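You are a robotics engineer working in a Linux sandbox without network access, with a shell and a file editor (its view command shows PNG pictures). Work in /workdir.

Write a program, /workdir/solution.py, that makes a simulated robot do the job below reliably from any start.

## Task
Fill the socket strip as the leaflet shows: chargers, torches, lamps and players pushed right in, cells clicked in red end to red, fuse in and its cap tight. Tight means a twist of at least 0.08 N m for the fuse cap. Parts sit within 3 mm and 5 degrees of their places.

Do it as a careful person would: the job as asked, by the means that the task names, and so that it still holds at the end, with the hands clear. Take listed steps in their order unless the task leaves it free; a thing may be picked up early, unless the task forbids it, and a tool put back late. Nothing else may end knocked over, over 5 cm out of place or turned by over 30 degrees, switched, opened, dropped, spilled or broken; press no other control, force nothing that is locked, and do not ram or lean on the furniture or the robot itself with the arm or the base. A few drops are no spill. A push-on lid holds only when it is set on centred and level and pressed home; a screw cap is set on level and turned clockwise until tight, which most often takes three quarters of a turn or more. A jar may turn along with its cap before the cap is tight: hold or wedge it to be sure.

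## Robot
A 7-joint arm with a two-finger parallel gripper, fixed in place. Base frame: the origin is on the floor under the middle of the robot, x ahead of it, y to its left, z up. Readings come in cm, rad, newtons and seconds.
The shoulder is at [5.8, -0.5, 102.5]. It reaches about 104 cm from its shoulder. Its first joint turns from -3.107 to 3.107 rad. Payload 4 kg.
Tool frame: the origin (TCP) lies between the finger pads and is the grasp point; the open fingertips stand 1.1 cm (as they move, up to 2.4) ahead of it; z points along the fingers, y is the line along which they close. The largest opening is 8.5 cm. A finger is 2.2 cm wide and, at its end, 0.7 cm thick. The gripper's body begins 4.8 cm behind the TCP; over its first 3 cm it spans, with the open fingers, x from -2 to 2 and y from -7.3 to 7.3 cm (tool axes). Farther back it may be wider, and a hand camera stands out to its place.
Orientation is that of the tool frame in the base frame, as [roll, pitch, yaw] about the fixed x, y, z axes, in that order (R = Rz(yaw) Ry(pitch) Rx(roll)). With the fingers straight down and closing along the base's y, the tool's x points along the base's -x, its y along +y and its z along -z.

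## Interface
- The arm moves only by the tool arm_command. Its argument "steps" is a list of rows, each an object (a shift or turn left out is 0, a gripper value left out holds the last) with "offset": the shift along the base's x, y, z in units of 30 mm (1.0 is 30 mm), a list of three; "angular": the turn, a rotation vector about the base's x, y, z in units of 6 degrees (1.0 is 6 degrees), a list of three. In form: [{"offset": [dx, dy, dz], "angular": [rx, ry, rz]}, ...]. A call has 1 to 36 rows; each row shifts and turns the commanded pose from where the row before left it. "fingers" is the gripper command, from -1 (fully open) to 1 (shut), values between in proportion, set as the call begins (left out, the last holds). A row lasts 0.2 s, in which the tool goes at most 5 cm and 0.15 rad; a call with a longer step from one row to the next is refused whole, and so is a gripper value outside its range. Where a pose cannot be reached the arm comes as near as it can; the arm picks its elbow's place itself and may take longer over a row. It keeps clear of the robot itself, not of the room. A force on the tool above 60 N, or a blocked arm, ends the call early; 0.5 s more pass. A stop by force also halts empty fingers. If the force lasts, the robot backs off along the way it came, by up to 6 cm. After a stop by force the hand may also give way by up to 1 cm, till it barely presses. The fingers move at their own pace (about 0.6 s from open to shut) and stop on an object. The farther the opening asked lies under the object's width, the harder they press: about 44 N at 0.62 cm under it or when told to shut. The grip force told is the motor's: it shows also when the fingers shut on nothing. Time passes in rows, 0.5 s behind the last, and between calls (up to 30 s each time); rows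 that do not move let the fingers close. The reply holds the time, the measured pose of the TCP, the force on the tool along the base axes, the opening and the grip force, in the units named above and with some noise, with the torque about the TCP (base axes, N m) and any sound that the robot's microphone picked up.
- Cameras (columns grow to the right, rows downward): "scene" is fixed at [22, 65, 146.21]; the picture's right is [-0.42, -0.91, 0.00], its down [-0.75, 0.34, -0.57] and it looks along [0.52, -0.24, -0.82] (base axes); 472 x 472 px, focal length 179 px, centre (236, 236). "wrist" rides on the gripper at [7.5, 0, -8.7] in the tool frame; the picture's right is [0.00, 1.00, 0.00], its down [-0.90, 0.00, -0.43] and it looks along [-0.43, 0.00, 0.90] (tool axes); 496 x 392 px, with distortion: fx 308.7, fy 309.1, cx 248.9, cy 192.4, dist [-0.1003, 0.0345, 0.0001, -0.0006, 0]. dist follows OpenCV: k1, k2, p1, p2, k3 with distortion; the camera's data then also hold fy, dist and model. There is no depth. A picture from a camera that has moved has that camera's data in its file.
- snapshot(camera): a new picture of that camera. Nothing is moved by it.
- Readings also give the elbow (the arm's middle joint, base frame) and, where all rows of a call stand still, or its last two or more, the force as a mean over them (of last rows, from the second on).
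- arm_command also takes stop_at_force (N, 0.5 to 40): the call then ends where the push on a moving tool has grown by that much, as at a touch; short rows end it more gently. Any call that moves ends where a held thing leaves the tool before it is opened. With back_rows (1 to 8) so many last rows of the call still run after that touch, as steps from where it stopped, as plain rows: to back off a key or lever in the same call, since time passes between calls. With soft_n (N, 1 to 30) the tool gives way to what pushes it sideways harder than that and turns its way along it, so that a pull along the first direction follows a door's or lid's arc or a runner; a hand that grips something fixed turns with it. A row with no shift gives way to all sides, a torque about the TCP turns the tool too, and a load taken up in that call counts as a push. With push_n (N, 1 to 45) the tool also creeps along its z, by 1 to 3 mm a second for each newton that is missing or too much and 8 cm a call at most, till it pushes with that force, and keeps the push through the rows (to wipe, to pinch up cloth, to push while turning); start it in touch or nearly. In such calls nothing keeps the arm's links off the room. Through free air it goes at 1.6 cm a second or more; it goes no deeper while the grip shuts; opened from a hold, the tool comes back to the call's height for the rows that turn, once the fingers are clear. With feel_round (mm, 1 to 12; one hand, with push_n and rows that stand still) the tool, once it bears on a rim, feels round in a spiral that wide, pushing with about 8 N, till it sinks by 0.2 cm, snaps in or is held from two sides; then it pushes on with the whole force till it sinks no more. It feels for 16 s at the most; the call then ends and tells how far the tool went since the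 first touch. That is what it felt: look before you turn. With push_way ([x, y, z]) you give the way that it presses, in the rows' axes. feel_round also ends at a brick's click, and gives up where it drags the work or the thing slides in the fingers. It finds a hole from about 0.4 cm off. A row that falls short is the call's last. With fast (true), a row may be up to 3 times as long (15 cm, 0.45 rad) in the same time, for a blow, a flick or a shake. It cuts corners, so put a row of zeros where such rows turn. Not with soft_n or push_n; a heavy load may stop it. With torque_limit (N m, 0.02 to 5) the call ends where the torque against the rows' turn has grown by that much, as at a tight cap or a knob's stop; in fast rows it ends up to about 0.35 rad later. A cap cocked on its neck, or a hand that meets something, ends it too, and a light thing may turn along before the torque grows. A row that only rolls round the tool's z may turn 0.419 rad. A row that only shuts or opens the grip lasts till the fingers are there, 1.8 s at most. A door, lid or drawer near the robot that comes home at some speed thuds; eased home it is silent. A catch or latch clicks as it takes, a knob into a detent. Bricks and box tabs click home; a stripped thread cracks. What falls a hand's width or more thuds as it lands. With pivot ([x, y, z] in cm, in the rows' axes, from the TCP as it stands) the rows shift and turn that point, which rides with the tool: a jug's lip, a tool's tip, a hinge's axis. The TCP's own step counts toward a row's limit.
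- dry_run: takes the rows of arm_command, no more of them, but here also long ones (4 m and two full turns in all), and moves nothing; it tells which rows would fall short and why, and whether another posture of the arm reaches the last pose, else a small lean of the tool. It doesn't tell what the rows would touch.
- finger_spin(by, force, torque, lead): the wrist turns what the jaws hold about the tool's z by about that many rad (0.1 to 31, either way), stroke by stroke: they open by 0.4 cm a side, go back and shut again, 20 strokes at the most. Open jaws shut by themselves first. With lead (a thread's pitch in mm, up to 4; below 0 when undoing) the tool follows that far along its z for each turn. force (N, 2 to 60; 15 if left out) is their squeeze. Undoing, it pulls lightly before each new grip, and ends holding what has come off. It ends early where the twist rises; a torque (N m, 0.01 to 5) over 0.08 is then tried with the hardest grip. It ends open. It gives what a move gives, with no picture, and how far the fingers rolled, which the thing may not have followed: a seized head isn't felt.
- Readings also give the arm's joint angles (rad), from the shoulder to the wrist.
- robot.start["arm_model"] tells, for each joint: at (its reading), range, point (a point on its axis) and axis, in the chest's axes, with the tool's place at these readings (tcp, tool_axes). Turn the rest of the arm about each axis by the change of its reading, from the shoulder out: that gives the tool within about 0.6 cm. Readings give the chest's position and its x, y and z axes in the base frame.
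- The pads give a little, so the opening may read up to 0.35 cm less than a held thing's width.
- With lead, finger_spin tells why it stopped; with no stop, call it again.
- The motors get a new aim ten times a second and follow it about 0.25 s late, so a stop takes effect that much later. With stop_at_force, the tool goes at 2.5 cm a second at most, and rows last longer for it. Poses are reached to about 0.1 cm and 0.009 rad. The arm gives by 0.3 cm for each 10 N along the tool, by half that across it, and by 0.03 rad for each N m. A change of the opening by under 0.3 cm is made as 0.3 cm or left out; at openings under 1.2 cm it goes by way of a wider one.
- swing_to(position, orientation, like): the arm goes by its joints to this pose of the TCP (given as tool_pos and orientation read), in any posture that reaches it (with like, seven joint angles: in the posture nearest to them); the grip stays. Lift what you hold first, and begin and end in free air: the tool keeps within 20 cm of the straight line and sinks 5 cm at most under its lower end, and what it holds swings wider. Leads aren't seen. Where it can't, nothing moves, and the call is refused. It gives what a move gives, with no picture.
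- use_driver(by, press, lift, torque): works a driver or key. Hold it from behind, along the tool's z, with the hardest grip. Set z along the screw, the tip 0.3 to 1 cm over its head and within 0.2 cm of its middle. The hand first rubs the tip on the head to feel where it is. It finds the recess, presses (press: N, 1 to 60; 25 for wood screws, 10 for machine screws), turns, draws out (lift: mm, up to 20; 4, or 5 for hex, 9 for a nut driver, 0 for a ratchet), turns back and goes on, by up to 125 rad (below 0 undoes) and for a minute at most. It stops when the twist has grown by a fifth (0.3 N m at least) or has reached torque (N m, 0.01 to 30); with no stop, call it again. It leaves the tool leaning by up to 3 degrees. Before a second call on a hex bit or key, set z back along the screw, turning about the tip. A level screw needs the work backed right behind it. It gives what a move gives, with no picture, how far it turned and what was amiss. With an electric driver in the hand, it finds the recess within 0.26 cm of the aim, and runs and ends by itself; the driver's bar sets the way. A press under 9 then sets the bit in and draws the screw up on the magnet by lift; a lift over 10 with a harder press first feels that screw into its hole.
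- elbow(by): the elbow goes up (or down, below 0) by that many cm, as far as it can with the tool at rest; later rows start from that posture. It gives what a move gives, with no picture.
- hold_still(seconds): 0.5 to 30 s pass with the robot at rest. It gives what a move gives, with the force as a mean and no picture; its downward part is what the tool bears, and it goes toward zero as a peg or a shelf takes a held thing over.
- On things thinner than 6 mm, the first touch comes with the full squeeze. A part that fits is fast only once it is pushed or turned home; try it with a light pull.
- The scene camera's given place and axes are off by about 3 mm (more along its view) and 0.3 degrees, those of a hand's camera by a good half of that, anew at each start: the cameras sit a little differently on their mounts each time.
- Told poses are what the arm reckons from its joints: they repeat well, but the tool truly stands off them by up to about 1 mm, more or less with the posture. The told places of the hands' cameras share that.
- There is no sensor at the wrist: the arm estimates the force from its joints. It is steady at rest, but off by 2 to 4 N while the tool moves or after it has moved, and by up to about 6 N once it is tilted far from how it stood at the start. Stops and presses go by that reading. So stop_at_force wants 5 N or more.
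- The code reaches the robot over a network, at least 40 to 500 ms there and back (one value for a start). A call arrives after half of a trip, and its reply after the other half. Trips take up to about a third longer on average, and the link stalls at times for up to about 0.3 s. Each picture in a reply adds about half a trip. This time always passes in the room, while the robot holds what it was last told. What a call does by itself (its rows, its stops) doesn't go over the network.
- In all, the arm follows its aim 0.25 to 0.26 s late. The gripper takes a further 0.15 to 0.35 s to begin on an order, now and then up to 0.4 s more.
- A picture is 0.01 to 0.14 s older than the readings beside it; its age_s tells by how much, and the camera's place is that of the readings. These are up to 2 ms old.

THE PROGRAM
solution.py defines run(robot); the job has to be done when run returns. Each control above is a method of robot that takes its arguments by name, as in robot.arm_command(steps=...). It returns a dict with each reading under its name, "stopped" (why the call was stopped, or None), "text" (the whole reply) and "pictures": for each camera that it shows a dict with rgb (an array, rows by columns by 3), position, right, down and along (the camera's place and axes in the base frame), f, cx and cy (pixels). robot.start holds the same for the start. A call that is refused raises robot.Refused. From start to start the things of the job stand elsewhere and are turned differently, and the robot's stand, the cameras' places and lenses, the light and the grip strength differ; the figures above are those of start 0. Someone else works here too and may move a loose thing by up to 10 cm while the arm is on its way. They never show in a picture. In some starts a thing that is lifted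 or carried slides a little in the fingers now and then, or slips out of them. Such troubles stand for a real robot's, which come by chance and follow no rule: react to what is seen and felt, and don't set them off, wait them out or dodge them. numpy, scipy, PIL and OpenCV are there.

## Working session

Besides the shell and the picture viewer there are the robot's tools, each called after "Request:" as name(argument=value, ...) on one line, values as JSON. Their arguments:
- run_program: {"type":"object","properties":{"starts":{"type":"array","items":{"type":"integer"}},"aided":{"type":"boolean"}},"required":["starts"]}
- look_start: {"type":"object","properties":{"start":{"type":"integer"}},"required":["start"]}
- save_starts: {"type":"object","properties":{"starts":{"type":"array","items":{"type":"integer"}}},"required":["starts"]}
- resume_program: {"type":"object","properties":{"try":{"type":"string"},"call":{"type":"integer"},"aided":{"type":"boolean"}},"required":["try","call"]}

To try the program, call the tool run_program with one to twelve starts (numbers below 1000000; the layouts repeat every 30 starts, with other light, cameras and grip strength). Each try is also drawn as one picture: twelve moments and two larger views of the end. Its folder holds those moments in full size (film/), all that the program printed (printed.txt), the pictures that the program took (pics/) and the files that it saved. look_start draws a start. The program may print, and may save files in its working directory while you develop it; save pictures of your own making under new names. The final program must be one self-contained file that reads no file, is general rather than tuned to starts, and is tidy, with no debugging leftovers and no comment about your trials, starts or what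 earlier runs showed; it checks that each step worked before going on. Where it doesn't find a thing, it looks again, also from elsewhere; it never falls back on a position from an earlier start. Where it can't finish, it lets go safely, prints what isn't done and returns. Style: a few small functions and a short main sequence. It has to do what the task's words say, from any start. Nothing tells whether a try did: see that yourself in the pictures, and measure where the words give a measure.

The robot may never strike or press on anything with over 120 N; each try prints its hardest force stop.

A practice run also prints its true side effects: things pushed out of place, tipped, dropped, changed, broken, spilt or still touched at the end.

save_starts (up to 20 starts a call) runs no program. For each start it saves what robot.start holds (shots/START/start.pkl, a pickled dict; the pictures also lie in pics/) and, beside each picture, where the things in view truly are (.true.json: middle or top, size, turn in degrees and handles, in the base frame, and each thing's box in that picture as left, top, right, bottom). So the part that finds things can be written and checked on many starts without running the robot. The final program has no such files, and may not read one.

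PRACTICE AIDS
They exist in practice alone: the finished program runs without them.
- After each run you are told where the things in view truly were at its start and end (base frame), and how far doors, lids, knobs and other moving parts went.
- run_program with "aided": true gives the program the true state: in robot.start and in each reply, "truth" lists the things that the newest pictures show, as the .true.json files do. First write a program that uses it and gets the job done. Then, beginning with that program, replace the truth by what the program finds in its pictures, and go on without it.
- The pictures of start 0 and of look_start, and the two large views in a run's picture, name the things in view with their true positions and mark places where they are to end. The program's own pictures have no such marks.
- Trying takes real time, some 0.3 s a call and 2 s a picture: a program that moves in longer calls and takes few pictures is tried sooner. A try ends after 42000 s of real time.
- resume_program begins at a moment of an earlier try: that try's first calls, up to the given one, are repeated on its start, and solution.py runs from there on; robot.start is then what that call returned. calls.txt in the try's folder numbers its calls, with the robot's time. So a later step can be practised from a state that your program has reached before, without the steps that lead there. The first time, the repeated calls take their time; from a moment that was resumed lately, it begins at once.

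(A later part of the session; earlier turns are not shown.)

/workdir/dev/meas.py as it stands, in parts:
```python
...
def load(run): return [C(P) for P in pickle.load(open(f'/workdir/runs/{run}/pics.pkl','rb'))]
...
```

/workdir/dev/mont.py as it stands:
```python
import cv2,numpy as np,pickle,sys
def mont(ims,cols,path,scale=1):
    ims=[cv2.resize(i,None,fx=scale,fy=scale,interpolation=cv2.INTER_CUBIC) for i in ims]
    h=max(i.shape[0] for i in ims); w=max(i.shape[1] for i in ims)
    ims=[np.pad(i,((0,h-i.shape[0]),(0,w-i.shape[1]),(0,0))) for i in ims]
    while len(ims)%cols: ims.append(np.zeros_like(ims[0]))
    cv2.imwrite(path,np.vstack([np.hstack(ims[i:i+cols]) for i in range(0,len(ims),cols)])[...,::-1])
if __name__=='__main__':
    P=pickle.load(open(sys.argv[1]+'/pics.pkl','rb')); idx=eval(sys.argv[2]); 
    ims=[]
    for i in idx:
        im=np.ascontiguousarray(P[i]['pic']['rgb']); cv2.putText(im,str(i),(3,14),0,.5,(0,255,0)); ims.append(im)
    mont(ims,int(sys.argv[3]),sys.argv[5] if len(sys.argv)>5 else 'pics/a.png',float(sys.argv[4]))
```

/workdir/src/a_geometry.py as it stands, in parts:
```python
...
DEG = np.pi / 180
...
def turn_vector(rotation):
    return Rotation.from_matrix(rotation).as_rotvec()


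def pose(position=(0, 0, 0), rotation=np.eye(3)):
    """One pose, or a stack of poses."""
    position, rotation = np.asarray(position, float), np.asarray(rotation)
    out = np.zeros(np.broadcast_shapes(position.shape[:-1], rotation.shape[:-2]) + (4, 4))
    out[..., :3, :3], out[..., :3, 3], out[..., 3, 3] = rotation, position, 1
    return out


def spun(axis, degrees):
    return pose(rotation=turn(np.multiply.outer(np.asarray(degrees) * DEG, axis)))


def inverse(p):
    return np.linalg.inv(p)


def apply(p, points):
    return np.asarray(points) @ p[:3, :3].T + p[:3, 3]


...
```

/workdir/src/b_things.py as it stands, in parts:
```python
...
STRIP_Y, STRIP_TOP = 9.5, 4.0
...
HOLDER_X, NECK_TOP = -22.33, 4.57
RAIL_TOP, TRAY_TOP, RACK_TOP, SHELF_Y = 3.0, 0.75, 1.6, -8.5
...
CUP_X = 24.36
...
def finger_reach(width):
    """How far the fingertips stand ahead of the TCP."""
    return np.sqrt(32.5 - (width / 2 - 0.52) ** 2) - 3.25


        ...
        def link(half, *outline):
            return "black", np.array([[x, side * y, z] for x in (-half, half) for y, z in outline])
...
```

```bash
cd /workdir; cat dev/dimfit.py dev/col1.py kin.py tab.py; python dev/mont.py runs/007_start2 "range(12)" 4 1
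```

```text
"""fit dimensions of a model to calibrated pictures"""
import sys; sys.path.insert(0,'/workdir/src')
from a_geometry import *
from meas import *
from scipy.spatial import cKDTree
def tobench(V):
    for c in V: c.p=c.p-[0,0,73]; c.lin=np.sqrt(c.rgb.astype(np.float32))
    return V
def proj_outline(sh,T,c):
    p,al,side,num=sh.outline(apply(inverse(T),c.p)); P=apply(T,p); ok=((P-c.p)@c.R)[:,2]>3
    uv=c.proj(P); t=unit(c.proj(apply(T,p+.01*al))-uv); n=np.c_[-t[:,1],t[:,0]]
    ok&=(uv[:,0]>5)&(uv[:,0]<490)&(uv[:,1]>5)&(uv[:,1]<386)
    if not getattr(c,'nomask',0): ok&=~((uv[:,1]>240)&((uv[:,0]<145)|(uv[:,0]>345)))
    return uv[ok],n[ok],num[ok]
def match(sh,T,c,reach):
    uv,n,num=proj_outline(sh,T,c)
    if len(uv)<3: return np.zeros((0,2)),n[:0],num[:0]
    s=np.arange(-reach-1,reach+1.01,.25); G=(uv[:,None]+s[None,:,None]*n[:,None]).astype(np.float32)
    pr=cv2.remap(c.lin,G[...,0],G[...,1],cv2.INTER_CUBIC); g=np.linalg.norm(pr[:,4:]-pr[:,:-4],axis=2); s=s[2:-2]
    pk=np.zeros_like(g); pk[:,1:-1]=np.where((g[:,1:-1]>=g[:,2:])&(g[:,1:-1]>=g[:,:-2]),g[:,1:-1],0)
    k=(pk*np.exp(-.5*(s/reach)**2)).argmax(1); ok=pk[np.arange(len(k)),k]>.7
    return (uv+s[k,None]*n)[ok],n[ok],num[ok]
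def draw(sh,T,c,half=70,s=4):
    X=apply(T,sh.middle); u,v=np.round(c.proj(X)).astype(int); im=zoom(c,X,half,s)
    for q in proj_outline(sh,T,c)[0]: cv2.circle(im,tuple(np.round((q-[u-half,v-half])*s).astype(int)),1,(0,255,0),-1)
    return im
def fit(build,par,free,groups,reaches=(4,3,2,1.5,1.2)):
    """groups: list of [T, views, mask6]"""
    par=dict(par)
    for reach in reaches:
        sh=build(**par); M=[[match(sh,g[0],c,reach) for c in g[1]] for g in groups]
        def resid(sh,Ts,only=None):
            out=[]
            for gi,(T,g,m) in enumerate(zip(Ts,groups,M)):
                for c,(q,qn,qk) in zip(g[1],m):
                    if not len(q): continue
                    uv,n,num=proj_outline(sh,T,c); f=lambda u,n,k: np.c_[u,6*(n[:,0]**2-n[:,1]**2),12*n[:,0]*n[:,1],k*100]
                    d,i=cKDTree(f(uv,n,num)).query(f(q,qn,qk)); out.append(np.where(d<10,((uv[i]-q)*n[i]).sum(1)*np.sign((n[i]*qn).sum(1)),np.nan))
            return np.concatenate(out)
        Ts=[g[0] for g in groups]; r=resid(sh,Ts); J=[]
        for k in free: J.append((resid(build(**{**par,k:par[k]+.03}),Ts)-r)/.03)
        for gi,g in enumerate(groups):
            for a in range(6):
                if g[2][a]:
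                    d=np.zeros(6); d[a]=.03; T2=list(Ts); T2[gi]=pose(d[:3])@Ts[gi]@pose(rotation=turn(Ts[gi][:3,:3].T@d[3:]/3)); J.append((resid(sh,T2)-r)/.03)
        J=np.array(J).T; ok=np.isfinite(J).all(1)&(abs(np.nan_to_num(J))<70).all(1); J=J[ok]; r=r[ok]; x=np.zeros(J.shape[1])
        for it in range(8):
            w=1/(1+((r+J@x)/(.3*reach))**2); x=-np.linalg.solve(J.T@(J*w[:,None])+20*np.eye(len(x)),J.T@(w*r))
        for k,d in zip(free,x): par[k]+=d
        n=len(free)
        for g in groups:
            d=np.zeros(6); m=np.array(g[2],bool); d[m]=x[n:n+m.sum()]; n+=m.sum(); g[0]=pose(d[:3])@g[0]@pose(rotation=turn(g[0][:3,:3].T@d[3:]/3))
    print(build.__name__,'n',len(r),'med',np.median(abs(r+J@x)).round(2),{k:round(float(par[k]),3) for k in free})
    for g in groups: print('   ',g[0][:3,3].round(2),np.degrees(turn_vector(g[0][:3,:3])).round(1))
    return build(**par),par
V=tobench(loadcal('005_start1',np.load('/workdir/dev/cal5.npy'),(-.1,.1,.04)))
# gather colours by class from run 007 (rough per-start calibration from socket holes)
from dimfit import *
import copy,json
exec(open('../src/b_things.py').read())
def calib(Vs):
    holes=np.array([[u+x,9.5+y,4] for u in SOCKET_X for x,y,*_ in PINS]); obs=[]
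    for i,c in enumerate(Vs[:8]):
        g=cv2.cvtColor(c.rgb,cv2.COLOR_RGB2GRAY); m=(g<0.55*cv2.medianBlur(g,31)).astype(np.uint8); n,l,st,ce=cv2.connectedComponentsWithStats(m)
        for j,h in enumerate(holes):
            uv=c.proj(h); dist=np.linalg.norm(h-c.p); ea=0.4*(308/dist)**2*abs((h-c.p)[2])/dist; d=np.linalg.norm(ce-uv,axis=1); k=d.argmin()
            if d[k]<8 and .5*ea<st[k,4]<2*ea and 12<uv[0]<484 and 12<uv[1]<380: obs.append((i,j,ce[k]))
    def cams(x):
        out=[]
        for c in Vs:
            d=copy.copy(c); G=turn([0,0,x[9]]); d.p=G@(c.p+c.R@x[:3])+x[6:9]; d.R=G@c.R@turn(x[3:6]); out.append(d)
        return out
    def res(x):
        cs=cams(x); return np.concatenate([cs[i].proj(holes[j])-uv for i,j,uv in obs])
    r=least_squares(res,np.zeros(10),loss='soft_l1',f_scale=.5); print(len(obs),np.median(abs(r.fun)).round(2),r.x[:3].round(2),np.degrees(r.x[3:6]).round(2),r.x[6:9].round(2)); return cams(r.x)
D={}
for s in range(10):
    P=pickle.load(open(f'../runs/007_start{s}/pics.pkl','rb')); Vs=calib(tobench(load(f'007_start{s}')))
    pickle.dump([(c.p,c.R) for c in Vs],open(f'cams{s}.pkl','wb'))
    things=[(STRIP,pose()),(STANDS,pose())]; others=[]
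    for t in {x['name']+str(x['centre'] if 'rech' in x['name'] else ''):x for p in P[:5] for x in p['truth']}.values():
        c=P[0]['B'].T@(np.array(t['centre'])-P[0]['o'])-[0,0,73]; yaw=t['yaw']-np.degrees(np.arctan2(P[0]['B'][1,0],P[0]['B'][0,0])); n=t['name']
        sh=CELL if 'rech' in n else CAP if 'cap' in n else FUSE if n=='fuse' else SHAPES.get(n.split()[0])
        if sh is None: continue
        if sh is CELL: things.append((sh,pose(c)@spun(Z,yaw)@spun(Y,90)))
        elif t['tilt']==0: things.append((sh,pose(c)@spun(Z,yaw)@pose(-sh.middle)))
        else: others.append(c)
    white=np.median(np.vstack([c.rgb[tuple(np.clip(c.proj(np.array([[u+4,11.3,4] for u in SOCKET_X[1:3]])).round().astype(int),0,390)[:,::-1].T)] for c in Vs[:1]+Vs[5:6]]),0)
    rng=np.random.default_rng(s); tab=np.c_[rng.uniform(-42,36,1500),rng.uniform(-16,14,1500),np.full(1500,.01)]
    for c in Vs:
        g=cv2.GaussianBlur(c.rgb.astype(np.float32),(0,0),.7)/white; flat=cv2.morphologyEx(np.sqrt(g),cv2.MORPH_GRADIENT,np.ones((3,3))).max(2)<.12
        def add(W,cols):
            ok=((W-c.p)@c.R)[:,2]>5
            for sh2,T2 in things: ok&=~sh2.hides(apply(inverse(T2),W+.03*unit(c.p-W)),apply(inverse(T2),c.p))
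            for o in others: ok&=np.linalg.norm(np.cross(unit(W-c.p),o-c.p),axis=1)>5
            uv=c.proj(W).round().astype(int); ok&=(uv[:,0]>2)&(uv[:,0]<493)&(uv[:,1]>2)&(uv[:,1]<389)&~((uv[:,1]>235)&((uv[:,0]<150)|(uv[:,0]>345)))
            for q,k in zip(uv[ok],np.array(cols)[ok]):
                if flat[q[1],q[0]]: D.setdefault(str(k),[]).append(g[q[1],q[0]])
        for sh,T in things:
            p,f,k=sh.faces(apply(inverse(T),c.p)); add(apply(T,p[f>.25]),[sh.solids[i][0] for i in k[f>.25]])
        add(tab,['table']*len(tab))
    c=Vs[2]; g=c.rgb/white; D.setdefault('wall',[]).extend(g[20:230:10,5:60:10].reshape(-1,3)); D.setdefault('floor',[]).extend((Vs[3].rgb/white)[350:385:5,230:330:10].reshape(-1,3))
pickle.dump({k:np.array(v) for k,v in D.items()},open('cols.pkl','wb'))
im=np.zeros((len(D)*22,900,3),np.uint8)
for i,(k,v) in enumerate(D.items()):
    v=np.array(v); f=np.log(v+.04); F=np.c_[f.mean(1),f[:,0]-f[:,1],f[:,1]-f[:,2]]; print(k.ljust(7),len(v),np.percentile(F,[5,50,95],axis=0).T.round(2).tolist())
import numpy as np, pickle, json
from scipy.spatial.transform import Rotation as Rot
for s in [0,1,2,4,5]:
    d=pickle.load(open(f'shots/{s}/start.pkl','rb')); m=d['arm_model']
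    def fk(q):
        T=np.eye(4); pts=[]
        for i in range(7):
            p=np.array(m['point'][i]); R=Rot.from_rotvec(np.array(m['axis'][i])*(q[i]-m['at'][i])).as_matrix()
            pts.append((T[:3,:3]@p+T[:3,3], T[:3,:3]@m['axis'][i]))
            A=np.eye(4);A[:3,:3]=R;A[:3,3]=p-R@p; T=T@A
        return T[:3,:3]@m['tcp']+T[:3,3], T[:3,:3]@np.array(m['tool_axes']).T, pts
    p,R,pts=fk(np.zeros(7))
    print(s,p.round(2),R.round(3).tolist())
    if s<2:
        for a,b in pts: print(a.round(2),b.round(3))
    print(d['pictures']['wrist']['f'],d['pictures']['wrist']['dist'],d['pictures']['wrist']['cx'])
    R=Rot.from_euler('xyz',d['orientation']).as_matrix(); w=d['pictures']['wrist']
    print(R.T@(w['position']-d['tool_pos']), (R.T@np.column_stack([w['right'],w['down'],w['along']])).round(4).T.tolist())
for s in range(30):
    t=json.load(open(f'shots/{s}/pics/000_scene.true.json'))['things']
    pk=[x for x in t if 'pink' in x['name']][0]; a=np.radians(pk['yaw']); u=np.array([np.cos(a),np.sin(a)]); v=np.array([-u[1],u[0]])
    o=np.array(pk['centre'][:2])+3.6*u+8.5*v
    print(s,pk['yaw'],o.round(1),'robot in bench',np.round([(np.array([6,0])-o)@u,(np.array([6,0])-o)@v],1),[round(np.linalg.norm(o+k*u+9*v-[6,0]),1) for k in (-22,0,19)], [ (x['name'],x['tilt']) for x in t if 'fuse' in x['name']])
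import json,pickle,numpy as np
for s in range(30):
    d=pickle.load(open(f'shots/{s}/start.pkl','rb'))
    t=json.load(open(f'shots/{s}/pics/000_scene.true.json'))['things']
    p=d['pictures']
    print('==',s,'tool',d['tool_pos'],d['orientation'],'scene',p['scene']['position'],p['scene']['f'],p['scene']['rgb'].shape,'wrist f',p['wrist']['f'],p['wrist']['rgb'].shape, 'chest',d['chest position'])
    f=[x for x in t if 'grey usb' in x['name']]
    yaws=[x['yaw'] for x in t if 'charger' in x['name']]
    a=np.radians(np.median(yaws))
    R=np.array([[np.cos(a),np.sin(a)],[-np.sin(a),np.cos(a)]])
    ch=[x for x in t if 'charger' in x['name'] and x['tilt']==0]
    o=np.mean([x['centre'][:2] for x in ch],0)
    print('  o',o.round(1),'yaw',np.degrees(a))
    if s<8:
      for x in sorted(t,key=lambda x:x['name'].split()[-1]+x['name']):
        print('   ',x['name'].ljust(22),(R@(np.array(x['centre'][:2])-o)).round(1),x['centre'][2],x['size'],x['yaw'],x['tilt'],x['foot_top_z'])
    else:
      print('   ',len(t),[(x['name'],x['tilt']) for x in t if x['tilt'] not in (0,8)], min(x['foot_top_z'][0] for x in t))
```

View /workdir/pics/a.png

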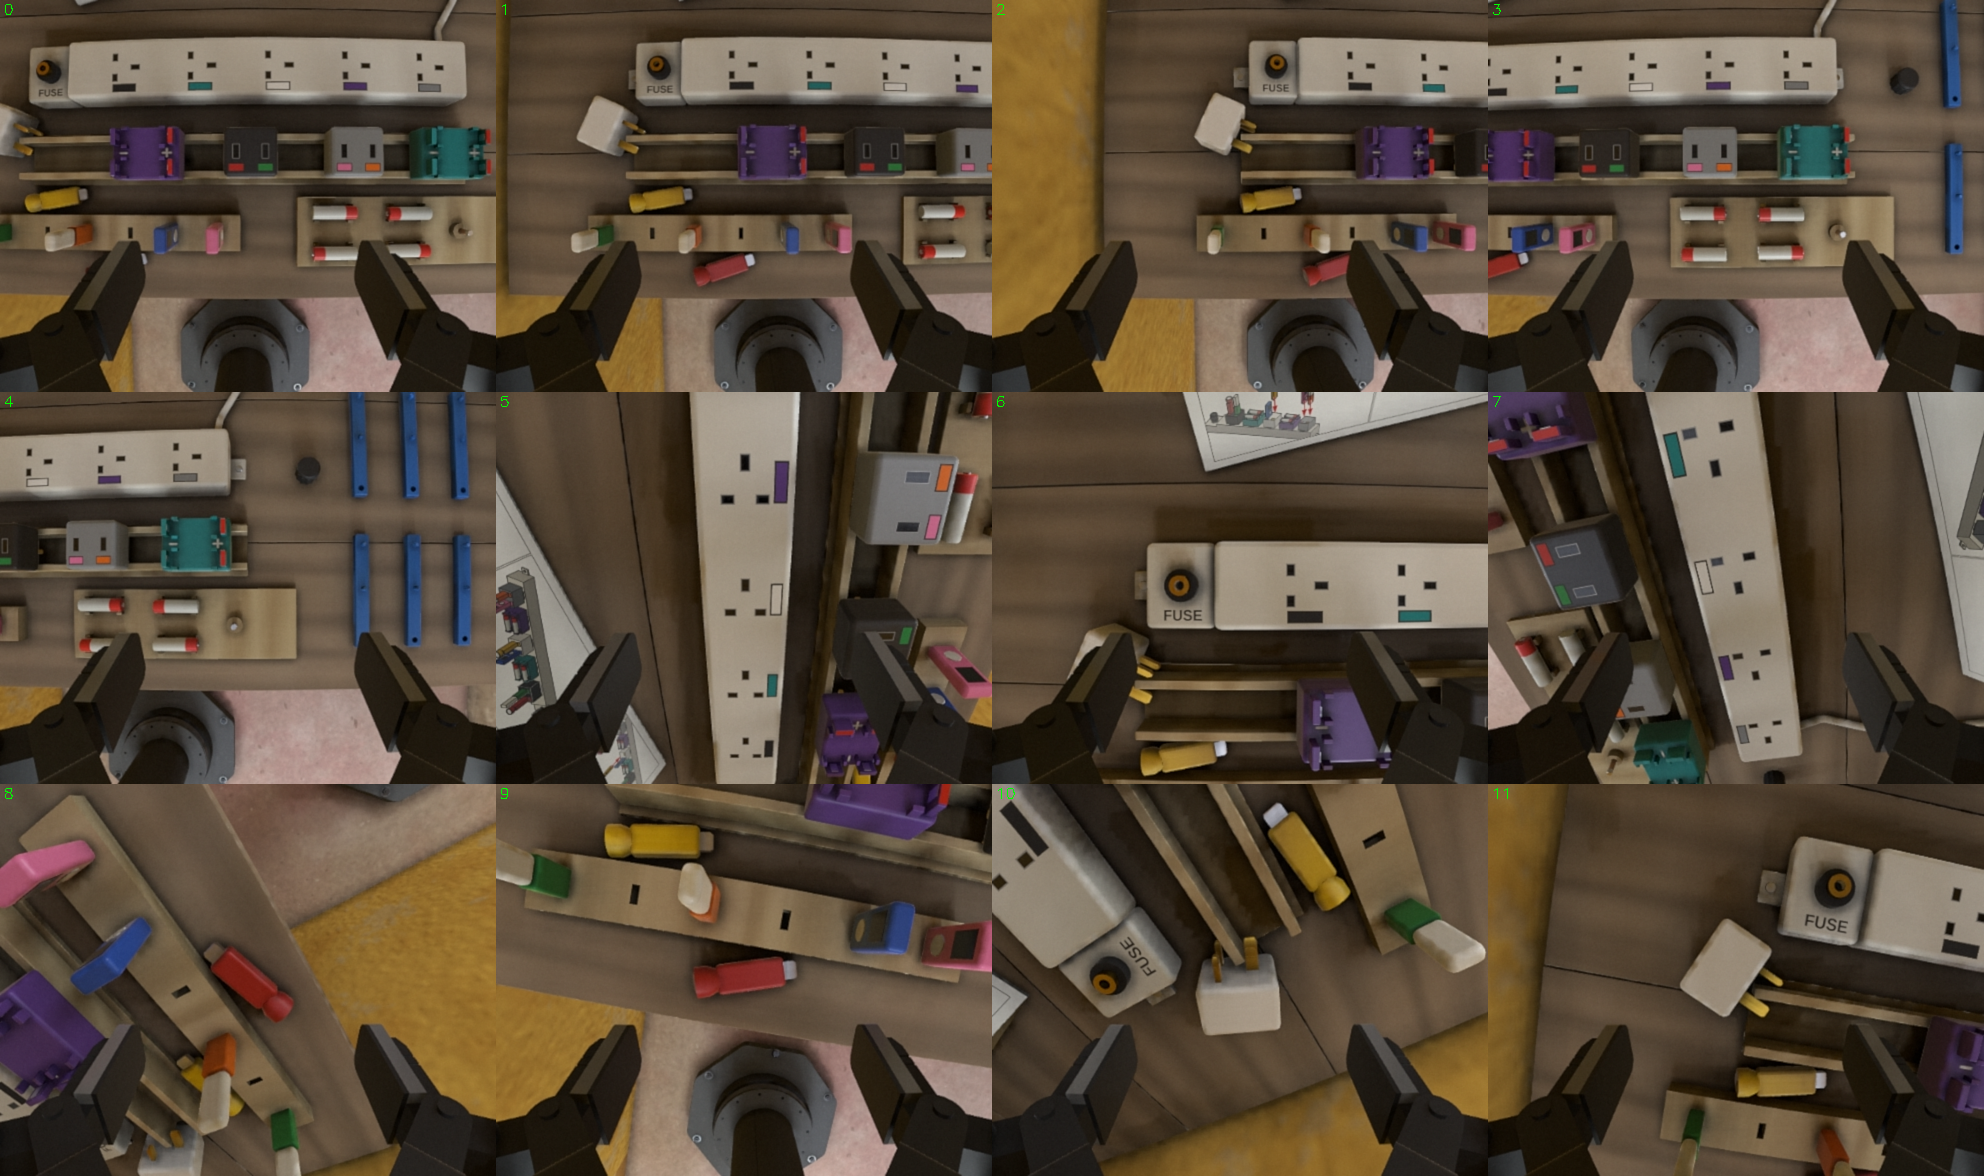

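```bash
cd /workdir; python - <<'E'
import pickle,json,numpy as np
d=pickle.load(open('shots/1/start.pkl','rb'))
print({k:v for k,v in d.items() if k not in('pictures','text')})
P=pickle.load(open('runs/007_start1/pics.pkl','rb'))
T={}
for p in P[:5]:
    for t in p['truth']: T[t['name']+str(t['centre'] if 'rech' in t['name'] else '')]=t
for t in T.values(): print(t['name'],(P[0]['B'].T@(np.array(t['centre'])-P[0]['o'])-[0,0,73]).round(2),t['yaw'],t['tilt'],t['size'])
print(t)
E
python kin.py | head -12
```

```text
{'stopped': None, 'time_s': 0.0, 'tool_pos': [5.92, 37.14, 106.82], 'orientation': [-3.141, 0.0, -3.14], 'ft_force': [0.0, 0.0, 0.0], 'ft_torque': [0.0, 0.0, 0.0], 'width': 8.53, 'finger_force': 0.0, 'joint angles': [1.569, 0.152, 0.0, 1.621, 0.0, 1.368, 1.574], 'elbow': [6.48, 6.3, 144.09], 'chest position': [-0.01, -0.0, 102.48], 'chest axes': [[1.0, 0.0004, 0.0], [-0.0004, 1.0, 0.0], [0.0, 0.0, 1.0]], 'arm_model': {'at': [1.56905, 0.15115, -0.00035, 1.62141, 0.00052, 1.36886, 1.57376], 'range': [[-3.05433, 3.05433], [-2.19911, 2.19911], [-3.05433, 3.05433], [0.03491, 2.53073], [-3.05433, 3.05433], [-2.04204, 2.04204], [-3.05433, 3.05433]], 'point': [[6.0, 0.0, -12.84], [6.54, 0.0, 0.0], [7.18, 3.17, 20.8], [6.55, 6.33, 41.6], [5.94, 26.75, 37.42], [5.94, 37.13, 35.29], [5.93, 37.13, 18.55]], 'axis': [[0.0, 0.0, 1.0], [-1.0, 0.0017, 0.0], [-0.0003, -0.1506, -0.9886], [-1.0, 0.0014, 0.0], [-0.0013, -0.9797, 0.2005], [-1.0, 0.0013, -0.0005], [-0.0005, -0.0001, 1.0]], 'slides': [False, False, False, False, False, False, False], 'tcp': [5.93, 37.13, 4.34], 'tool_axes': [[-1.0, -0.0018, -0.0005], [-0.0018, 1.0, 0.0], [0.0005, 0.0001, -1.0]]}}
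fuse [24.4 -8.5  2.1] -45.0 0 [0.6, 0.6, 2.5]
black usb charger [ 0.08 -0.01  3.7 ] -45.0 0 [5.2, 4.8, 5.9]
red usb torch [-13.64  -8.5    4.1 ] -45.0 0 [2.1, 2.1, 6.9]
green usb lamp [-28.63  -8.5    4.7 ] -45.0 0 [1.2, 2.0, 8.1]
teal cell charger [20.8   0.06  3.9 ] -45.0 0 [6.8, 5.2, 6.3]
rechargeable cell [ 9.41 -6.24  1.9 ] -45.0 8 [5.0, 1.4, 1.4]
rechargeable cell [  9.41 -10.76   1.9 ] 135.0 8 [5.0, 1.4, 1.4]
white usb charger [-2.071e+01 -1.000e-02  3.700e+00] -45.0 0 [5.2, 4.8, 5.9]
blue usb player [-8.62 -8.43  3.9 ] -45.0 0 [1.2, 2.5, 6.5]
yellow usb torch [-26.93 -12.6    0.8 ] 117.0 85 [2.1, 2.1, 6.9]
purple cell charger [-1.039e+01 -1.000e-02  3.900e+00] -45.0 0 [6.8, 5.2, 6.3]
rechargeable cell [17.9  -6.38  1.9 ] 135.0 8 [5.0, 1.4, 1.4]
rechargeable cell [ 17.9  -10.62   1.9 ] -45.0 8 [5.0, 1.4, 1.4]
grey usb charger [10.47  0.06  3.7 ] -45.0 0 [5.2, 4.8, 5.9]
pink usb player [-3.6 -8.5  3.9] -45.0 0 [1.2, 2.5, 6.5]
orange usb lamp [-18.59  -8.5    4.7 ] -45.0 0 [1.2, 2.0, 8.1]
fuse cap [ 34.8  -13.66   1.1 ] 45.0 0 [2.7, 2.7, 2.2]
{'name': 'fuse cap', 'centre': [66.6, 0.3, 74.1], 'size': [2.7, 2.7, 2.2], 'yaw': 45.0, 'tilt': 0, 'foot_top_z': [73.0, 75.2]}
0 [  6.     0.14 104.47] [[-1.0, 0.0, 0.0], [-0.0, -1.0, 0.0], [0.0, 0.0, 1.0]]
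[  6.     0.   -12.84] [0. 0. 1.]
[ 6.   -0.54  0.  ] [-0.  1.  0.]
[ 6.   -1.18 21.04] [-0. -0. -1.]
[ 6.   -0.54 42.08] [-0.  1.  0.]
[ 6.    0.09 62.93] [-0.  0. -1.]
[ 6.    0.12 73.52] [-0.  1. -0.]
[ 6.    0.14 90.27] [-0. -0. -1.]
308.7 [-1.003e-01  3.450e-02  1.000e-04 -6.000e-04  0.000e+00] 248.9
[ 7.56248719 -0.13791074 -8.7352257 ] [[-0.0006, 1.0, 0.0004], [-0.9033, -0.0004, -0.4293], [-0.4293, -0.0007, 0.9033]]
1 [  6.     0.14 104.47] [[-1.0, -0.0, 0.0], [0.0, -1.0, 0.0], [0.0, 0.0, 1.0]]
[  6.     0.   -12.84] [0. 0. 1.]
```

```bash
cd /workdir; cat > src/d_arm.py <<'E'


# ---------------------------------------------------------------- the arm

DOWN = np.diag([1.0, -1, -1])


class Linkage:
    """The arm's joints, in the base frame."""

    def __init__(self, start):
        model = start["arm_model"]
        self.chest = pose(start["chest position"], np.array(start["chest axes"]).T)
        self.at, self.range, self.points, self.axes = (np.array(model[k]) for k in ("at", "range", "point", "axis"))
        self.tool = pose(model["tcp"], Rotation.from_matrix(np.array(model["tool_axes"]).T).as_matrix())
        self.shoulder = np.append(self.points[0, :2], self.points[1, 2])
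        chain = [self.shoulder, self.points[3], self.points[5], self.tool[:3, 3]]
        self.upper, self.lower, self.hand = np.linalg.norm(np.diff(chain, axis=0), axis=1)

    def forward(self, joints):
        out = self.chest
        for point, axis, change in zip(self.points, self.axes, (joints - self.at).T):
            out = out @ pose(point) @ spun(axis, change / DEG) @ pose(-point)
        return out @ self.tool

    def postures(self, tools):
        """The elbow-up joint angles for tool poses, and how many rad they keep from their limits."""
        tools = inverse(self.chest) @ tools
        x, y, z = (tools[..., :3, 3] - self.hand * tools[..., :3, 2] - self.shoulder).T
        span = np.sqrt(x * x + y * y + z * z)
        elbow = np.arccos(np.clip((span ** 2 - self.upper ** 2 - self.lower ** 2) / (2 * self.upper * self.lower), -1, 1))
        lift = np.arctan2(np.hypot(x, y), z) - np.arctan2(self.lower * np.sin(elbow), self.upper + self.lower * np.cos(elbow))
        swing = np.arctan2(y, x)
        wrist = (spun(Y, -(lift + elbow) / DEG) @ spun(Z, -swing / DEG) @ tools @ spun(Z, 180))[..., :3, :3]
        sign = np.where(wrist[..., 0, 2] < -0.3 * abs(wrist[..., 1, 2]), -1, 1)
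        joints = np.stack([swing, lift, 0 * lift, elbow, -np.arctan2(sign * wrist[..., 1, 2], sign * wrist[..., 0, 2]),
                           sign * np.arccos(np.clip(wrist[..., 2, 2], -1, 1)),
                           -np.arctan2(sign * wrist[..., 2, 1], -sign * wrist[..., 2, 0])], axis=-1)
        slack = np.minimum(joints - self.range[:, 0], self.range[:, 1] - joints)
        slack[..., 3] = np.minimum(slack[..., 3], elbow - 0.25)
        return joints, slack.min(-1)


def rows_between(start, goal, step):
    """Equal rows that lead from one pose to another."""
    shift, twist = goal[:3, 3] - start[:3, 3], turn_vector(goal[:3, :3] @ start[:3, :3].T)
    count = int(np.clip(np.ceil(max(np.linalg.norm(shift) / step, np.linalg.norm(twist) / 0.13)), 1, 36))
    return [{"offset": (shift / count / 3).tolist(), "angular": (twist / count / DEG / 6).tolist()}] * count
E
cat > dev/x1.py <<'E'
class A:
    def __init__(s,robot):
        s.robot=robot; s.r=robot.start; s.pics=[]; s.link=Linkage(robot.start); s.T={}; s.note(robot.start)
        pk=s.raw['pink usb player']; s.bench=pose(pk['centre'][:2]+[73])@spun(Z,pk['yaw'])@pose([3.6,8.5,0]); s.aim=s.told(); s.loud=True
    def note(s,r):
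        if not hasattr(s,'raw'): s.raw={}
        for t in r.get('truth') or []: s.raw[t['name']]=t
        s.last=r.get('truth')
    def where(s,n): return apply(inverse(s.bench),s.raw[n]['centre'])
    def told(s): return pose(s.r['tool_pos'],Rotation.from_euler('xyz',s.r['orientation']).as_matrix())
    def tool(s): return inverse(s.bench)@s.told()
    def say(s,tag,goal=None):
        r=s.r; t=s.tool(); known=('stopped','text','time_s','tool_pos','orientation','ft_force','ft_torque','width','finger_force','joint angles','elbow','pictures','truth','chest position','chest axes',"joints allow a turn about the tool's z of")
        e='' if goal is None else 'err %s %s'%((t-goal)[:3,3].round(2),np.degrees(turn_vector(t[:3,:3]@goal[:3,:3].T)).round(1))
        if s.loud: print(tag,'t',r['time_s'],t[:3,3].round(2),e,'F',r['ft_force'],'T',r['ft_torque'][2],'w',r['width'],r['finger_force'],r['stopped'] or '',{k:v for k,v in r.items() if k not in known} or '')
    def move(s,goal,step=3,tag='move',**kw):
        s.r=s.robot.arm_command(steps=rows_between(s.aim,s.bench@goal,step),**kw)
        s.aim=s.told() if s.r['stopped'] or 'push_n' in kw or any('reach' in k for k in s.r) else s.bench@goal
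        s.say(tag,goal)
    def still(s,n=2,tag='still',**kw):
        s.r=s.robot.arm_command(steps=[{}]*n,**kw)
        if 'push_n' in kw: s.aim=s.told()
        s.say(tag)
    def grip(s,w): s.still(1,'grip',fingers=float(np.clip(1-w/4.25,-1,1)))
    def swing(s,goal):
        g=s.bench@goal; q,sl=s.link.postures(g)
        s.r=s.robot.swing_to(position=g[:3,3].tolist(),orientation=Rotation.from_matrix(g[:3,:3]).as_euler('xyz').tolist(),like=q.tolist()); s.aim=g
        s.say('swing',goal)
        if s.loud: print('   dq',(np.array(s.r['joint angles'])-q).round(2),'slack',sl.round(2))
    def up(s,z):
        g=inverse(s.bench)@s.aim; g[2,3]=z; s.move(g,tag='up')
    def snap(s,cam='wrist'):
        r=s.robot.snapshot(camera=cam); s.note(r); B=s.bench
        s.pics.append(dict(pic=r['pictures'][cam],tool=s.tool(),truth=r.get('truth'),width=s.r['width'],o=B[:3,3]-[0,0,73],B=B[:3,:3],q=s.r['joint angles']))
        import pickle; pickle.dump(s.pics,open('pics.pkl','wb'))
    def tell(s,n):
        for t in s.last:
            if t['name']==n: print('   TRUE',n,apply(inverse(s.bench),t['centre']).round(2),t['yaw'],t['tilt'])
def down(p,yaw=0): return pose(p)@spun(Z,yaw)@pose(rotation=DOWN)
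E
cat > dev/e1.py <<'E'
def run(robot):
    a=A(robot)
    a.swing(down([CUP_X,SHELF_Y,20])); a.snap(); f=a.where('fuse'); a.grip(2.0)
    z=2.35+finger_reach(.6)
    a.move(down([f[0],f[1],z+3])); a.move(down([f[0],f[1],z]),stop_at_force=6); a.grip(0); a.snap(); a.up(16); a.snap()
    a.swing(down([HOLDER_X,STRIP_Y,16]))
    a.move(down([HOLDER_X,STRIP_Y,NECK_TOP+z-.8+.6])); a.snap(); a.tell('fuse')
    a.move(down([HOLDER_X,STRIP_Y,NECK_TOP+z-.8-1.3]),stop_at_force=6); a.still(3); a.snap(); a.tell('fuse')
    print(a.r['text'])
    a.grip(2); a.up(14); a.snap(); a.tell('fuse'); a.up(20)
    c=a.where('fuse cap'); a.swing(down([c[0],c[1],20])); a.snap(); c=a.where('fuse cap'); a.grip(4.5)
    z=.6+finger_reach(2.6)
    a.move(down([c[0],c[1],z+3])); a.move(down([c[0],c[1],z]),stop_at_force=6); a.grip(0); a.up(18); a.snap()
    a.swing(down([HOLDER_X,STRIP_Y,18]))
    a.move(down([HOLDER_X,STRIP_Y,6.0+z])); a.snap(); a.tell('fuse cap')
    a.move(down([HOLDER_X,STRIP_Y,3.8+z]),stop_at_force=6); a.still(3); a.snap(); a.tell('fuse cap')
    for i in range(3):
        a.r=robot.finger_spin(by=12,force=30,torque=.15,lead=1.5); a.say('spin'); print(a.r['text']); a.snap(); a.tell('fuse cap')
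    a.aim=a.told(); a.up(18); a.snap()
E
cat > dev/mk.sh <<'E'
#!/bin/bash
# experiment = geometry + things + arm + helper + given file
cd /workdir; cat src/a_geometry.py src/b_things.py src/d_arm.py dev/x1.py "$1" > solution.py
E
chmod +x dev/mk.sh; dev/mk.sh dev/e1.py; python - <<'E'
exec(open('/workdir/solution.py').read())
import pickle
d=pickle.load(open('/workdir/shots/1/start.pkl','rb')); L=Linkage(d); print(L.upper,L.lower,L.hand)
T=np.array([pose([50,10,90])@spun(X,a)@spun(Y,b)@spun(Z,c)@pose(rotation=DOWN) for a,b,c in ((0,0,0),(40,0,90),(0,-40,30),(-50,20,-100))])
q,s=L.postures(T); print(q.round(2),s.round(2)); print(abs(L.forward(q)-T).max((1,2)).round(2)); print(L.postures(T[0]))
E
```

```text
42.08243576600575 31.445638807313173 30.950001615508842
[[ 0.22  0.49  0.    1.72 -0.    0.94 -0.22]
 [-0.22  0.61  0.    1.8  -0.79  1.08  2.3 ]
 [ 0.39  0.32  0.    2.4  -0.82 -0.34  1.01]
 [ 0.53  1.03  0.    1.06  0.48  1.85 -2.51]] [0.82 0.73 0.13 0.19]
[0.12 0.13 0.12 0.09]
(array([ 0.22297564,  0.49030919,  0.        ,  1.71555599, -0.        ,
        0.93572748, -0.22337564]), np.float64(0.8151740141765536))
```

Request:
run_program(starts=[1], aided=true)

```text
start 1: the program ran to its end; ended at 149 s after 41 calls; force stops 0; side effects: none; picture: runs/008_start1/film.png
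truly, at the start (base frame, cm): fuse middle [62.9, 11.3, 75.1], turned -45.0 degrees; black usb charger middle [51.7, 34.5, 76.7], turned -45.0 degrees; red usb torch middle [36.0, 38.2, 77.1], turned -45.0 degrees; green usb lamp middle [25.4, 48.8, 77.7], turned -45.0 degrees; teal cell charger middle [66.4, 19.9, 76.9], turned -45.0 degrees; rechargeable cell middle [53.9, 23.5, 74.9], turned -45.0 degrees; rechargeable cell middle [50.7, 20.3, 74.9], turned 135.0 degrees; white usb charger middle [37.0, 49.2, 76.7], turned -45.0 degrees; blue usb player middle [39.6, 34.7, 76.9], turned -45.0 degrees; yellow usb torch middle [23.7, 44.7, 73.8], turned 117.0 degrees; purple cell charger middle [44.3, 41.9, 76.9], turned -45.0 degrees; rechargeable cell middle [59.8, 17.4, 74.9], turned 135.0 degrees; rechargeable cell middle [56.8, 14.4, 74.9], turned -45.0 degrees; grey usb charger middle [59.1, 27.2, 76.7], turned -45.0 degrees; pink usb player middle [43.1, 31.1, 76.9], turned -45.0 degrees; orange usb lamp middle [32.5, 41.7, 77.7], turned -45.0 degrees
truly, at the end (base frame, cm): black usb charger middle [51.7, 34.5, 76.7], turned -45.0 degrees; red usb torch middle [36.0, 38.2, 77.1], turned -45.0 degrees; green usb lamp middle [25.4, 48.8, 77.7], turned -45.0 degrees; teal cell charger middle [66.4, 19.9, 76.9], turned -45.0 degrees; rechargeable cell middle [50.7, 20.3, 74.9], turned 135.0 degrees; white usb charger middle [37.0, 49.2, 76.7], turned -45.0 degrees; blue usb player middle [39.6, 34.7, 76.9], turned -45.0 degrees; yellow usb torch middle [23.7, 44.7, 73.8], turned 117.0 degrees; purple cell charger middle [44.3, 41.9, 76.9], turned -45.0 degrees; rechargeable cell middle [59.8, 17.4, 74.9], turned 135.0 degrees; rechargeable cell middle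 [56.8, 14.4, 74.9], turned -45.0 degrees; grey usb charger middle [59.1, 27.2, 76.7], turned -45.0 degrees; pink usb player middle [43.1, 31.1, 76.9], turned -45.0 degrees; orange usb lamp middle [32.5, 41.7, 77.7], turned -45.0 degrees; fuse cap middle [42.6, 57.1, 78.1], turned 50.0 degrees; leaflet middle [71.9, 55.7, 86.3], turned -54.0 degrees
the tool changed by as much as was asked; the commanded pose now lies on the row's line, as far along as the tool got"}
still t 58.5 [-22.3    9.52   7.35]  F [0.7, 0.3, 0.0] T 0.12 w 2.65 50.0  {'mean force': [0.65, 0.27, 0.16]}
   TRUE fuse cap [-22.34   9.53   5.4 ] 46.0 0
spin t 119.0 [-22.25   9.54   7.07]  F [0.7, 0.2, -0.6] T -0.02 w 3.92 0.0  {'mean force': [0.83, 0.16, -0.69], 'fingers rolled': 12.008, 'strokes': 5}
time_s: 119.0
tool_pos: [42.67, 57.04, 80.07]
orientation: [-3.141, 0.005, -0.227]
ft_force: [0.7, 0.2, -0.6]
mean force: [0.83, 0.16, -0.69]
ft_torque: [-0.28, -0.01, -0.02]
width: 3.92
finger_force: 0.0
joint angles: [1.009, 1.122, 0.044, 0.761, -0.047, 1.26, -1.203]
elbow: [26.59, 31.8, 120.7]
chest position: [-0.01, -0.0, 102.48]
chest axes: [[1.0, 0.0, 0.0], [0.0, 1.0, 0.0], [0.0, 0.0, 1.0]]
fingers rolled: 12.008
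strokes: 5
   TRUE fuse cap [-22.34   9.53   5.1 ] 80.0 0
spin t 133.1 [-22.26   9.52   7.06]  F [1.2, 1.4, -0.6] T 0.12 w 3.92 0.1 the twist at the wrist rose to the torque asked for {'mean force': [1.29, 1.44, -0.54], 'fingers rolled': 0.384, 'strokes': 2}
time_s: 133.1
tool_pos: [42.65, 57.04, 80.06]
orientation: [-3.14, 0.007, -0.824]
ft_force: [1.2, 1.4, -0.6]
mean force: [1.29, 1.44, -0.54]
ft_torque: [-0.45, 0.04, 0.12]
width: 3.92
finger_force: 0.1
joint angles: [1.045, 1.117, 0.157, 0.775, -0.155, 1.255, -1.752]
elbow: [25.4, 32.5, 120.81]
chest position: [-0.01, -0.0, 102.48]
chest axes: [[1.0, 0.0, 0.0], [0.0, 1.0, 0.0], [0.0, 0.0, 1.0]]
fingers rolled: 0.384
strokes: 2
stopped: the twist at the wrist rose to the torque asked for
   TRUE fuse cap [-22.34   9.53   5.1 ] 47.0 0
spin t 145.8 [-22.23   9.52   7.08]  F [0.2, 1.5, -0.5] T 0.11 w 4.0 0.0 the twist at the wrist rose to the torque asked for {'mean force': [0.15, 1.46, -0.6], 'fingers rolled': 0.035, 'strokes': 2}
time_s: 145.8
tool_pos: [42.67, 57.01, 80.08]
orientation: [-3.14, 0.009, -0.883]
ft_force: [0.2, 1.5, -0.5]
mean force: [0.15, 1.46, -0.6]
ft_torque: [-0.33, 0.09, 0.11]
width: 4.0
finger_force: 0.0
joint angles: [1.049, 1.115, 0.168, 0.78, -0.168, 1.251, -1.806]
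elbow: [25.3, 32.51, 120.9]
chest position: [-0.01, -0.0, 102.48]
chest axes: [[1.0, 0.0, 0.0], [0.0, 1.0, 0.0], [0.0, 0.0, 1.0]]
fingers rolled: 0.035
strokes: 2
stopped: the twist at the wrist rose to the torque asked for
   TRUE fuse cap [-22.34   9.53   5.1 ] 50.0 0
up t 148.2 [-22.28   9.49  18.03] err [-0.06 -0.03  0.03] [ 0.1 -0.  -0.1] F [0.7, -0.5, -0.8] T -0.03 w 4.0 0.1
```

```bash
cd /workdir; head -c 5500 runs/008_start1/printed.txt; python dev/mont.py runs/008_start1 "[1,2,3,4,5,7,8,9,12,13]" 5 .8
```

```text
swing t 8.2 [24.39 -8.51 20.03] err [ 0.03 -0.01  0.03] [ 0.1  0.2 -0. ] F [1.4, 2.4, 0.0] T 0.0 w 8.53 0.1  
   dq [-0.    0.    0.   -0.   -0.    0.    0.01] slack 0.79
grip t 10.6 [24.37 -8.49 20.05]  F [1.4, 2.4, 0.0] T 0.0 w 2.04 0.1  {'mean force': [1.39, 2.41, -0.04]}
move t 12.7 [24.38 -8.55  7.76] err [-0.02 -0.05 -0.04] [0.1 0.1 0.1] F [0.1, 0.1, 2.1] T -0.04 w 2.04 0.1  
move t 14.8 [24.44 -8.51  4.73] err [ 0.04 -0.01 -0.07] [0.1 0.2 0.1] F [1.5, 0.2, -0.2] T 0.13 w 2.04 0.0  
grip t 16.3 [24.44 -8.49  4.77]  F [1.4, 0.3, 0.0] T 0.14 w 0.64 47.8  {'mean force': [1.43, 0.25, -0.16]}
up t 18.6 [24.42 -8.48 16.07] err [0.02 0.02 0.07] [0.1 0.1 0.1] F [-0.7, 0.0, -1.5] T 0.01 w 0.64 48.0  
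swing t 22.6 [-22.32   9.55  15.94] err [ 0.01  0.05 -0.06] [-0.  -0.1  0. ] F [0.2, -0.4, -0.6] T 0.09 w 0.64 47.9  
   dq [ 0.01  0.    0.04 -0.   -0.04  0.    0.02] slack 0.38
move t 24.1 [-22.33   9.5    9.24] err [-0.   -0.    0.07] [0.1 0.  0. ] F [0.3, 0.4, -1.1] T -0.01 w 0.64 48.2  
   TRUE fuse [-22.34   9.53   6.5 ] -44.0 1
move t 26.3 [-22.32   9.52   7.25] err [ 0.01  0.02 -0.02] [0.1 0.  0. ] F [1.5, 0.0, 0.4] T 0.08 w 0.64 48.2  
still t 27.8 [-22.32   9.53   7.3 ]  F [1.4, -0.1, 0.5] T 0.1 w 0.64 47.9  {'mean force': [1.41, -0.08, 0.4]}
   TRUE fuse [-22.34   9.53   4.6 ] -44.0 1
time_s: 27.8
tool_pos: [42.61, 57.09, 80.3]
orientation: [-3.14, 0.0, -0.785]
ft_force: [1.4, -0.1, 0.5]
mean force: [1.41, -0.08, 0.4]
ft_torque: [-0.27, 0.08, 0.1]
width: 0.64
finger_force: 47.9
joint angles: [1.004, 1.119, 0.014, 0.763, -0.012, 1.26, -1.778]
elbow: [26.82, 31.58, 120.81]
joints allow a turn about the tool's z of: [1.396, -5.236]
chest position: [-0.01, -0.0, 102.48]
chest axes: [[1.0, 0.0, 0.0], [0.0, 1.0, 0.0], [0.0, 0.0, 1.0]]
grip t 30.0 [-22.33   9.52   7.3 ]  F [1.5, 0.2, 0.5] T 0.08 w 2.0 0.2  {'mean force': [1.4, 0.04, 0.46]}
up t 31.6 [-22.32   9.55  13.99] err [ 0.01  0.05 -0.01] [ 0.1 -0.1  0. ] F [0.6, 1.4, -0.3] T 0.02 w 2.0 0.1  
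   TRUE fuse [-22.34   9.53   4.4 ] -44.0 0
up t 33.5 [-22.31   9.5   20.  ] err [0.02 0.   0.  ] [0.1 0.  0. ] F [-0.3, 0.5, -1.2] T 0.11 w 2.0 0.0  
swing t 37.5 [ 34.78 -13.68  20.04] err [-0.01 -0.01  0.04] [0.1 0.  0. ] F [0.2, 0.8, -1.1] T 0.0 w 2.0 0.1  
   dq [ 0.01 -0.    0.03  0.   -0.02 -0.    0.02] slack 0.72
grip t 39.8 [ 34.75 -13.65  20.  ]  F [0.1, 0.9, -1.2] T 0.0 w 4.48 0.0  {'mean force': [0.27, 0.89, -1.22]}
move t 41.6 [ 34.82 -13.62   6.09] err [0.03 0.04 0.09] [ 0.1 -0.1  0. ] F [0.4, 1.5, -1.0] T 0.12 w 4.48 0.1  
move t 43.7 [ 34.81 -13.69   2.95] err [ 0.01 -0.03 -0.05] [-0. -0.  0.] F [0.6, -0.6, 0.9] T 0.17 w 4.48 0.0  
grip t 45.9 [ 34.82 -13.68   3.  ]  F [0.6, -0.7, 1.0] T 0.16 w 2.65 50.1  {'mean force': [0.62, -0.56, 0.97]}
up t 48.1 [ 34.77 -13.73  18.04] err [-0.03 -0.07  0.04] [-0. -0.  0.] F [1.3, 0.0, -1.3] T 0.09 w 2.65 49.6  
swing t 52.7 [-22.4    9.47  17.99] err [-0.07 -0.03 -0.01] [0.1 0.  0. ] F [1.7, -0.1, 0.1] T 0.12 w 2.65 50.2  
   dq [ 0.01 -0.    0.04  0.   -0.03 -0.    0.01] slack 0.33
move t 54.4 [-22.32   9.53   9.02] err [0.01 0.03 0.02] [0.1 0.  0. ] F [0.5, 1.4, 0.0] T 0.06 w 2.65 49.6  
   TRUE fuse cap [-22.34   9.53   7.1 ] 45.0 0
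move t 57.0 [-22.3    9.52   7.35] err [0.03 0.02 0.55] [0.1 0.  0. ] F [0.8, 0.4, 0.4] T 0.13 w 2.65 50.0 stopped in row 1: the force on the tool changed by as much as was asked; the commanded pose now lies on the row's line, as far along as the tool got {'stopped in row 1': "the force on the tool changed by as much as was asked; the commanded pose now lies on the row's line, as far along as the tool got"}
still t 58.5 [-22.3    9.52   7.35]  F [0.7, 0.3, 0.0] T 0.12 w 2.65 50.0  {'mean force': [0.65, 0.27, 0.16]}
   TRUE fuse cap [-22.34   9.53   5.4 ] 46.0 0
spin t 119.0 [-22.25   9.54   7.07]  F [0.7, 0.2, -0.6] T -0.02 w 3.92 0.0  {'mean force': [0.83, 0.16, -0.69], 'fingers rolled': 12.008, 'strokes': 5}
time_s: 119.0
tool_pos: [42.67, 57.04, 80.07]
orientation: [-3.141, 0.005, -0.227]
ft_force: [0.7, 0.2, -0.6]
mean force: [0.83, 0.16, -0.69]
ft_torque: [-0.28, -0.01, -0.02]
width: 3.92
finger_force: 0.0
joint angles: [1.009, 1.122, 0.044, 0.761, -0.047, 1.26, -1.203]
elbow: [26.59, 31.8, 120.7]
chest position: [-0.01, -0.0, 102.48]
chest axes: [[1.0, 0.0, 0.0], [0.0, 1.0, 0.0], [0.0, 0.0, 1.0]]
fingers rolled: 12.008
strokes: 5
   TRUE fuse cap [-22.34   9.53   5.1 ] 80.0 0
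spin t 133.1 [-22.26   9.52   7.06]  F [1.2, 1.4, -0.6] T 0.12 w 3.92 0.1 the twist at the wrist rose to the torque asked for {'mean force': [1.29, 1.44, -0.54], 'fingers rolled': 0.384, 'strokes': 2}
time_s: 133.1
tool_pos: [42.65, 57.04, 80.06]
orientation: [-3.14, 0.007, -0.824]
ft_force: [1.2, 1.4, -0.6]
mean force: [1.29, 1.44, -0.54]
ft_torque: [-0.45, 0.04, 0.12]
width: 3.92
finger_force: 0.1
joint angles: [1.045, 1.117, 0.157, 0.775, -0.155, 1.255, -1.752]
elbow: [25.4, 32.5, 120.81]
chest position: [-0.01, -0.0, 102.48]
chest axes: [[1.0, 0.0, 0.0], [0.0, 1.0, 0.0], [0.0, 0.0, 1.0]]
fingers rolled: 0.384
strokes: 2
stopped: the twist at the wrist rose to the torque asked for
   TRUE fuse cap [-22.34   9.53   5.1 ] 47.0 0
spin t 145.8 [-22.23   9.52   7.08]  F [0.2, 1.5, -0.5] T 0.11 w 4.0 0.0 the twist at the wrist rose to the torque asked for {'mean force': [0.15, 1.46, -0.6], 'fingers rolled': 0.035, 'strokes': 2}
time_s: 145.8
tool_pos: [42.67, 57.01, 80.08]
orientation: [-3.14, 0.009, -0.883]
ft_force: [0.2, 1.5, -0.5]
mean force: [0.15, 1.46, -0.6]
ft_torque: [-0.33, 0.09, 0.11]
```

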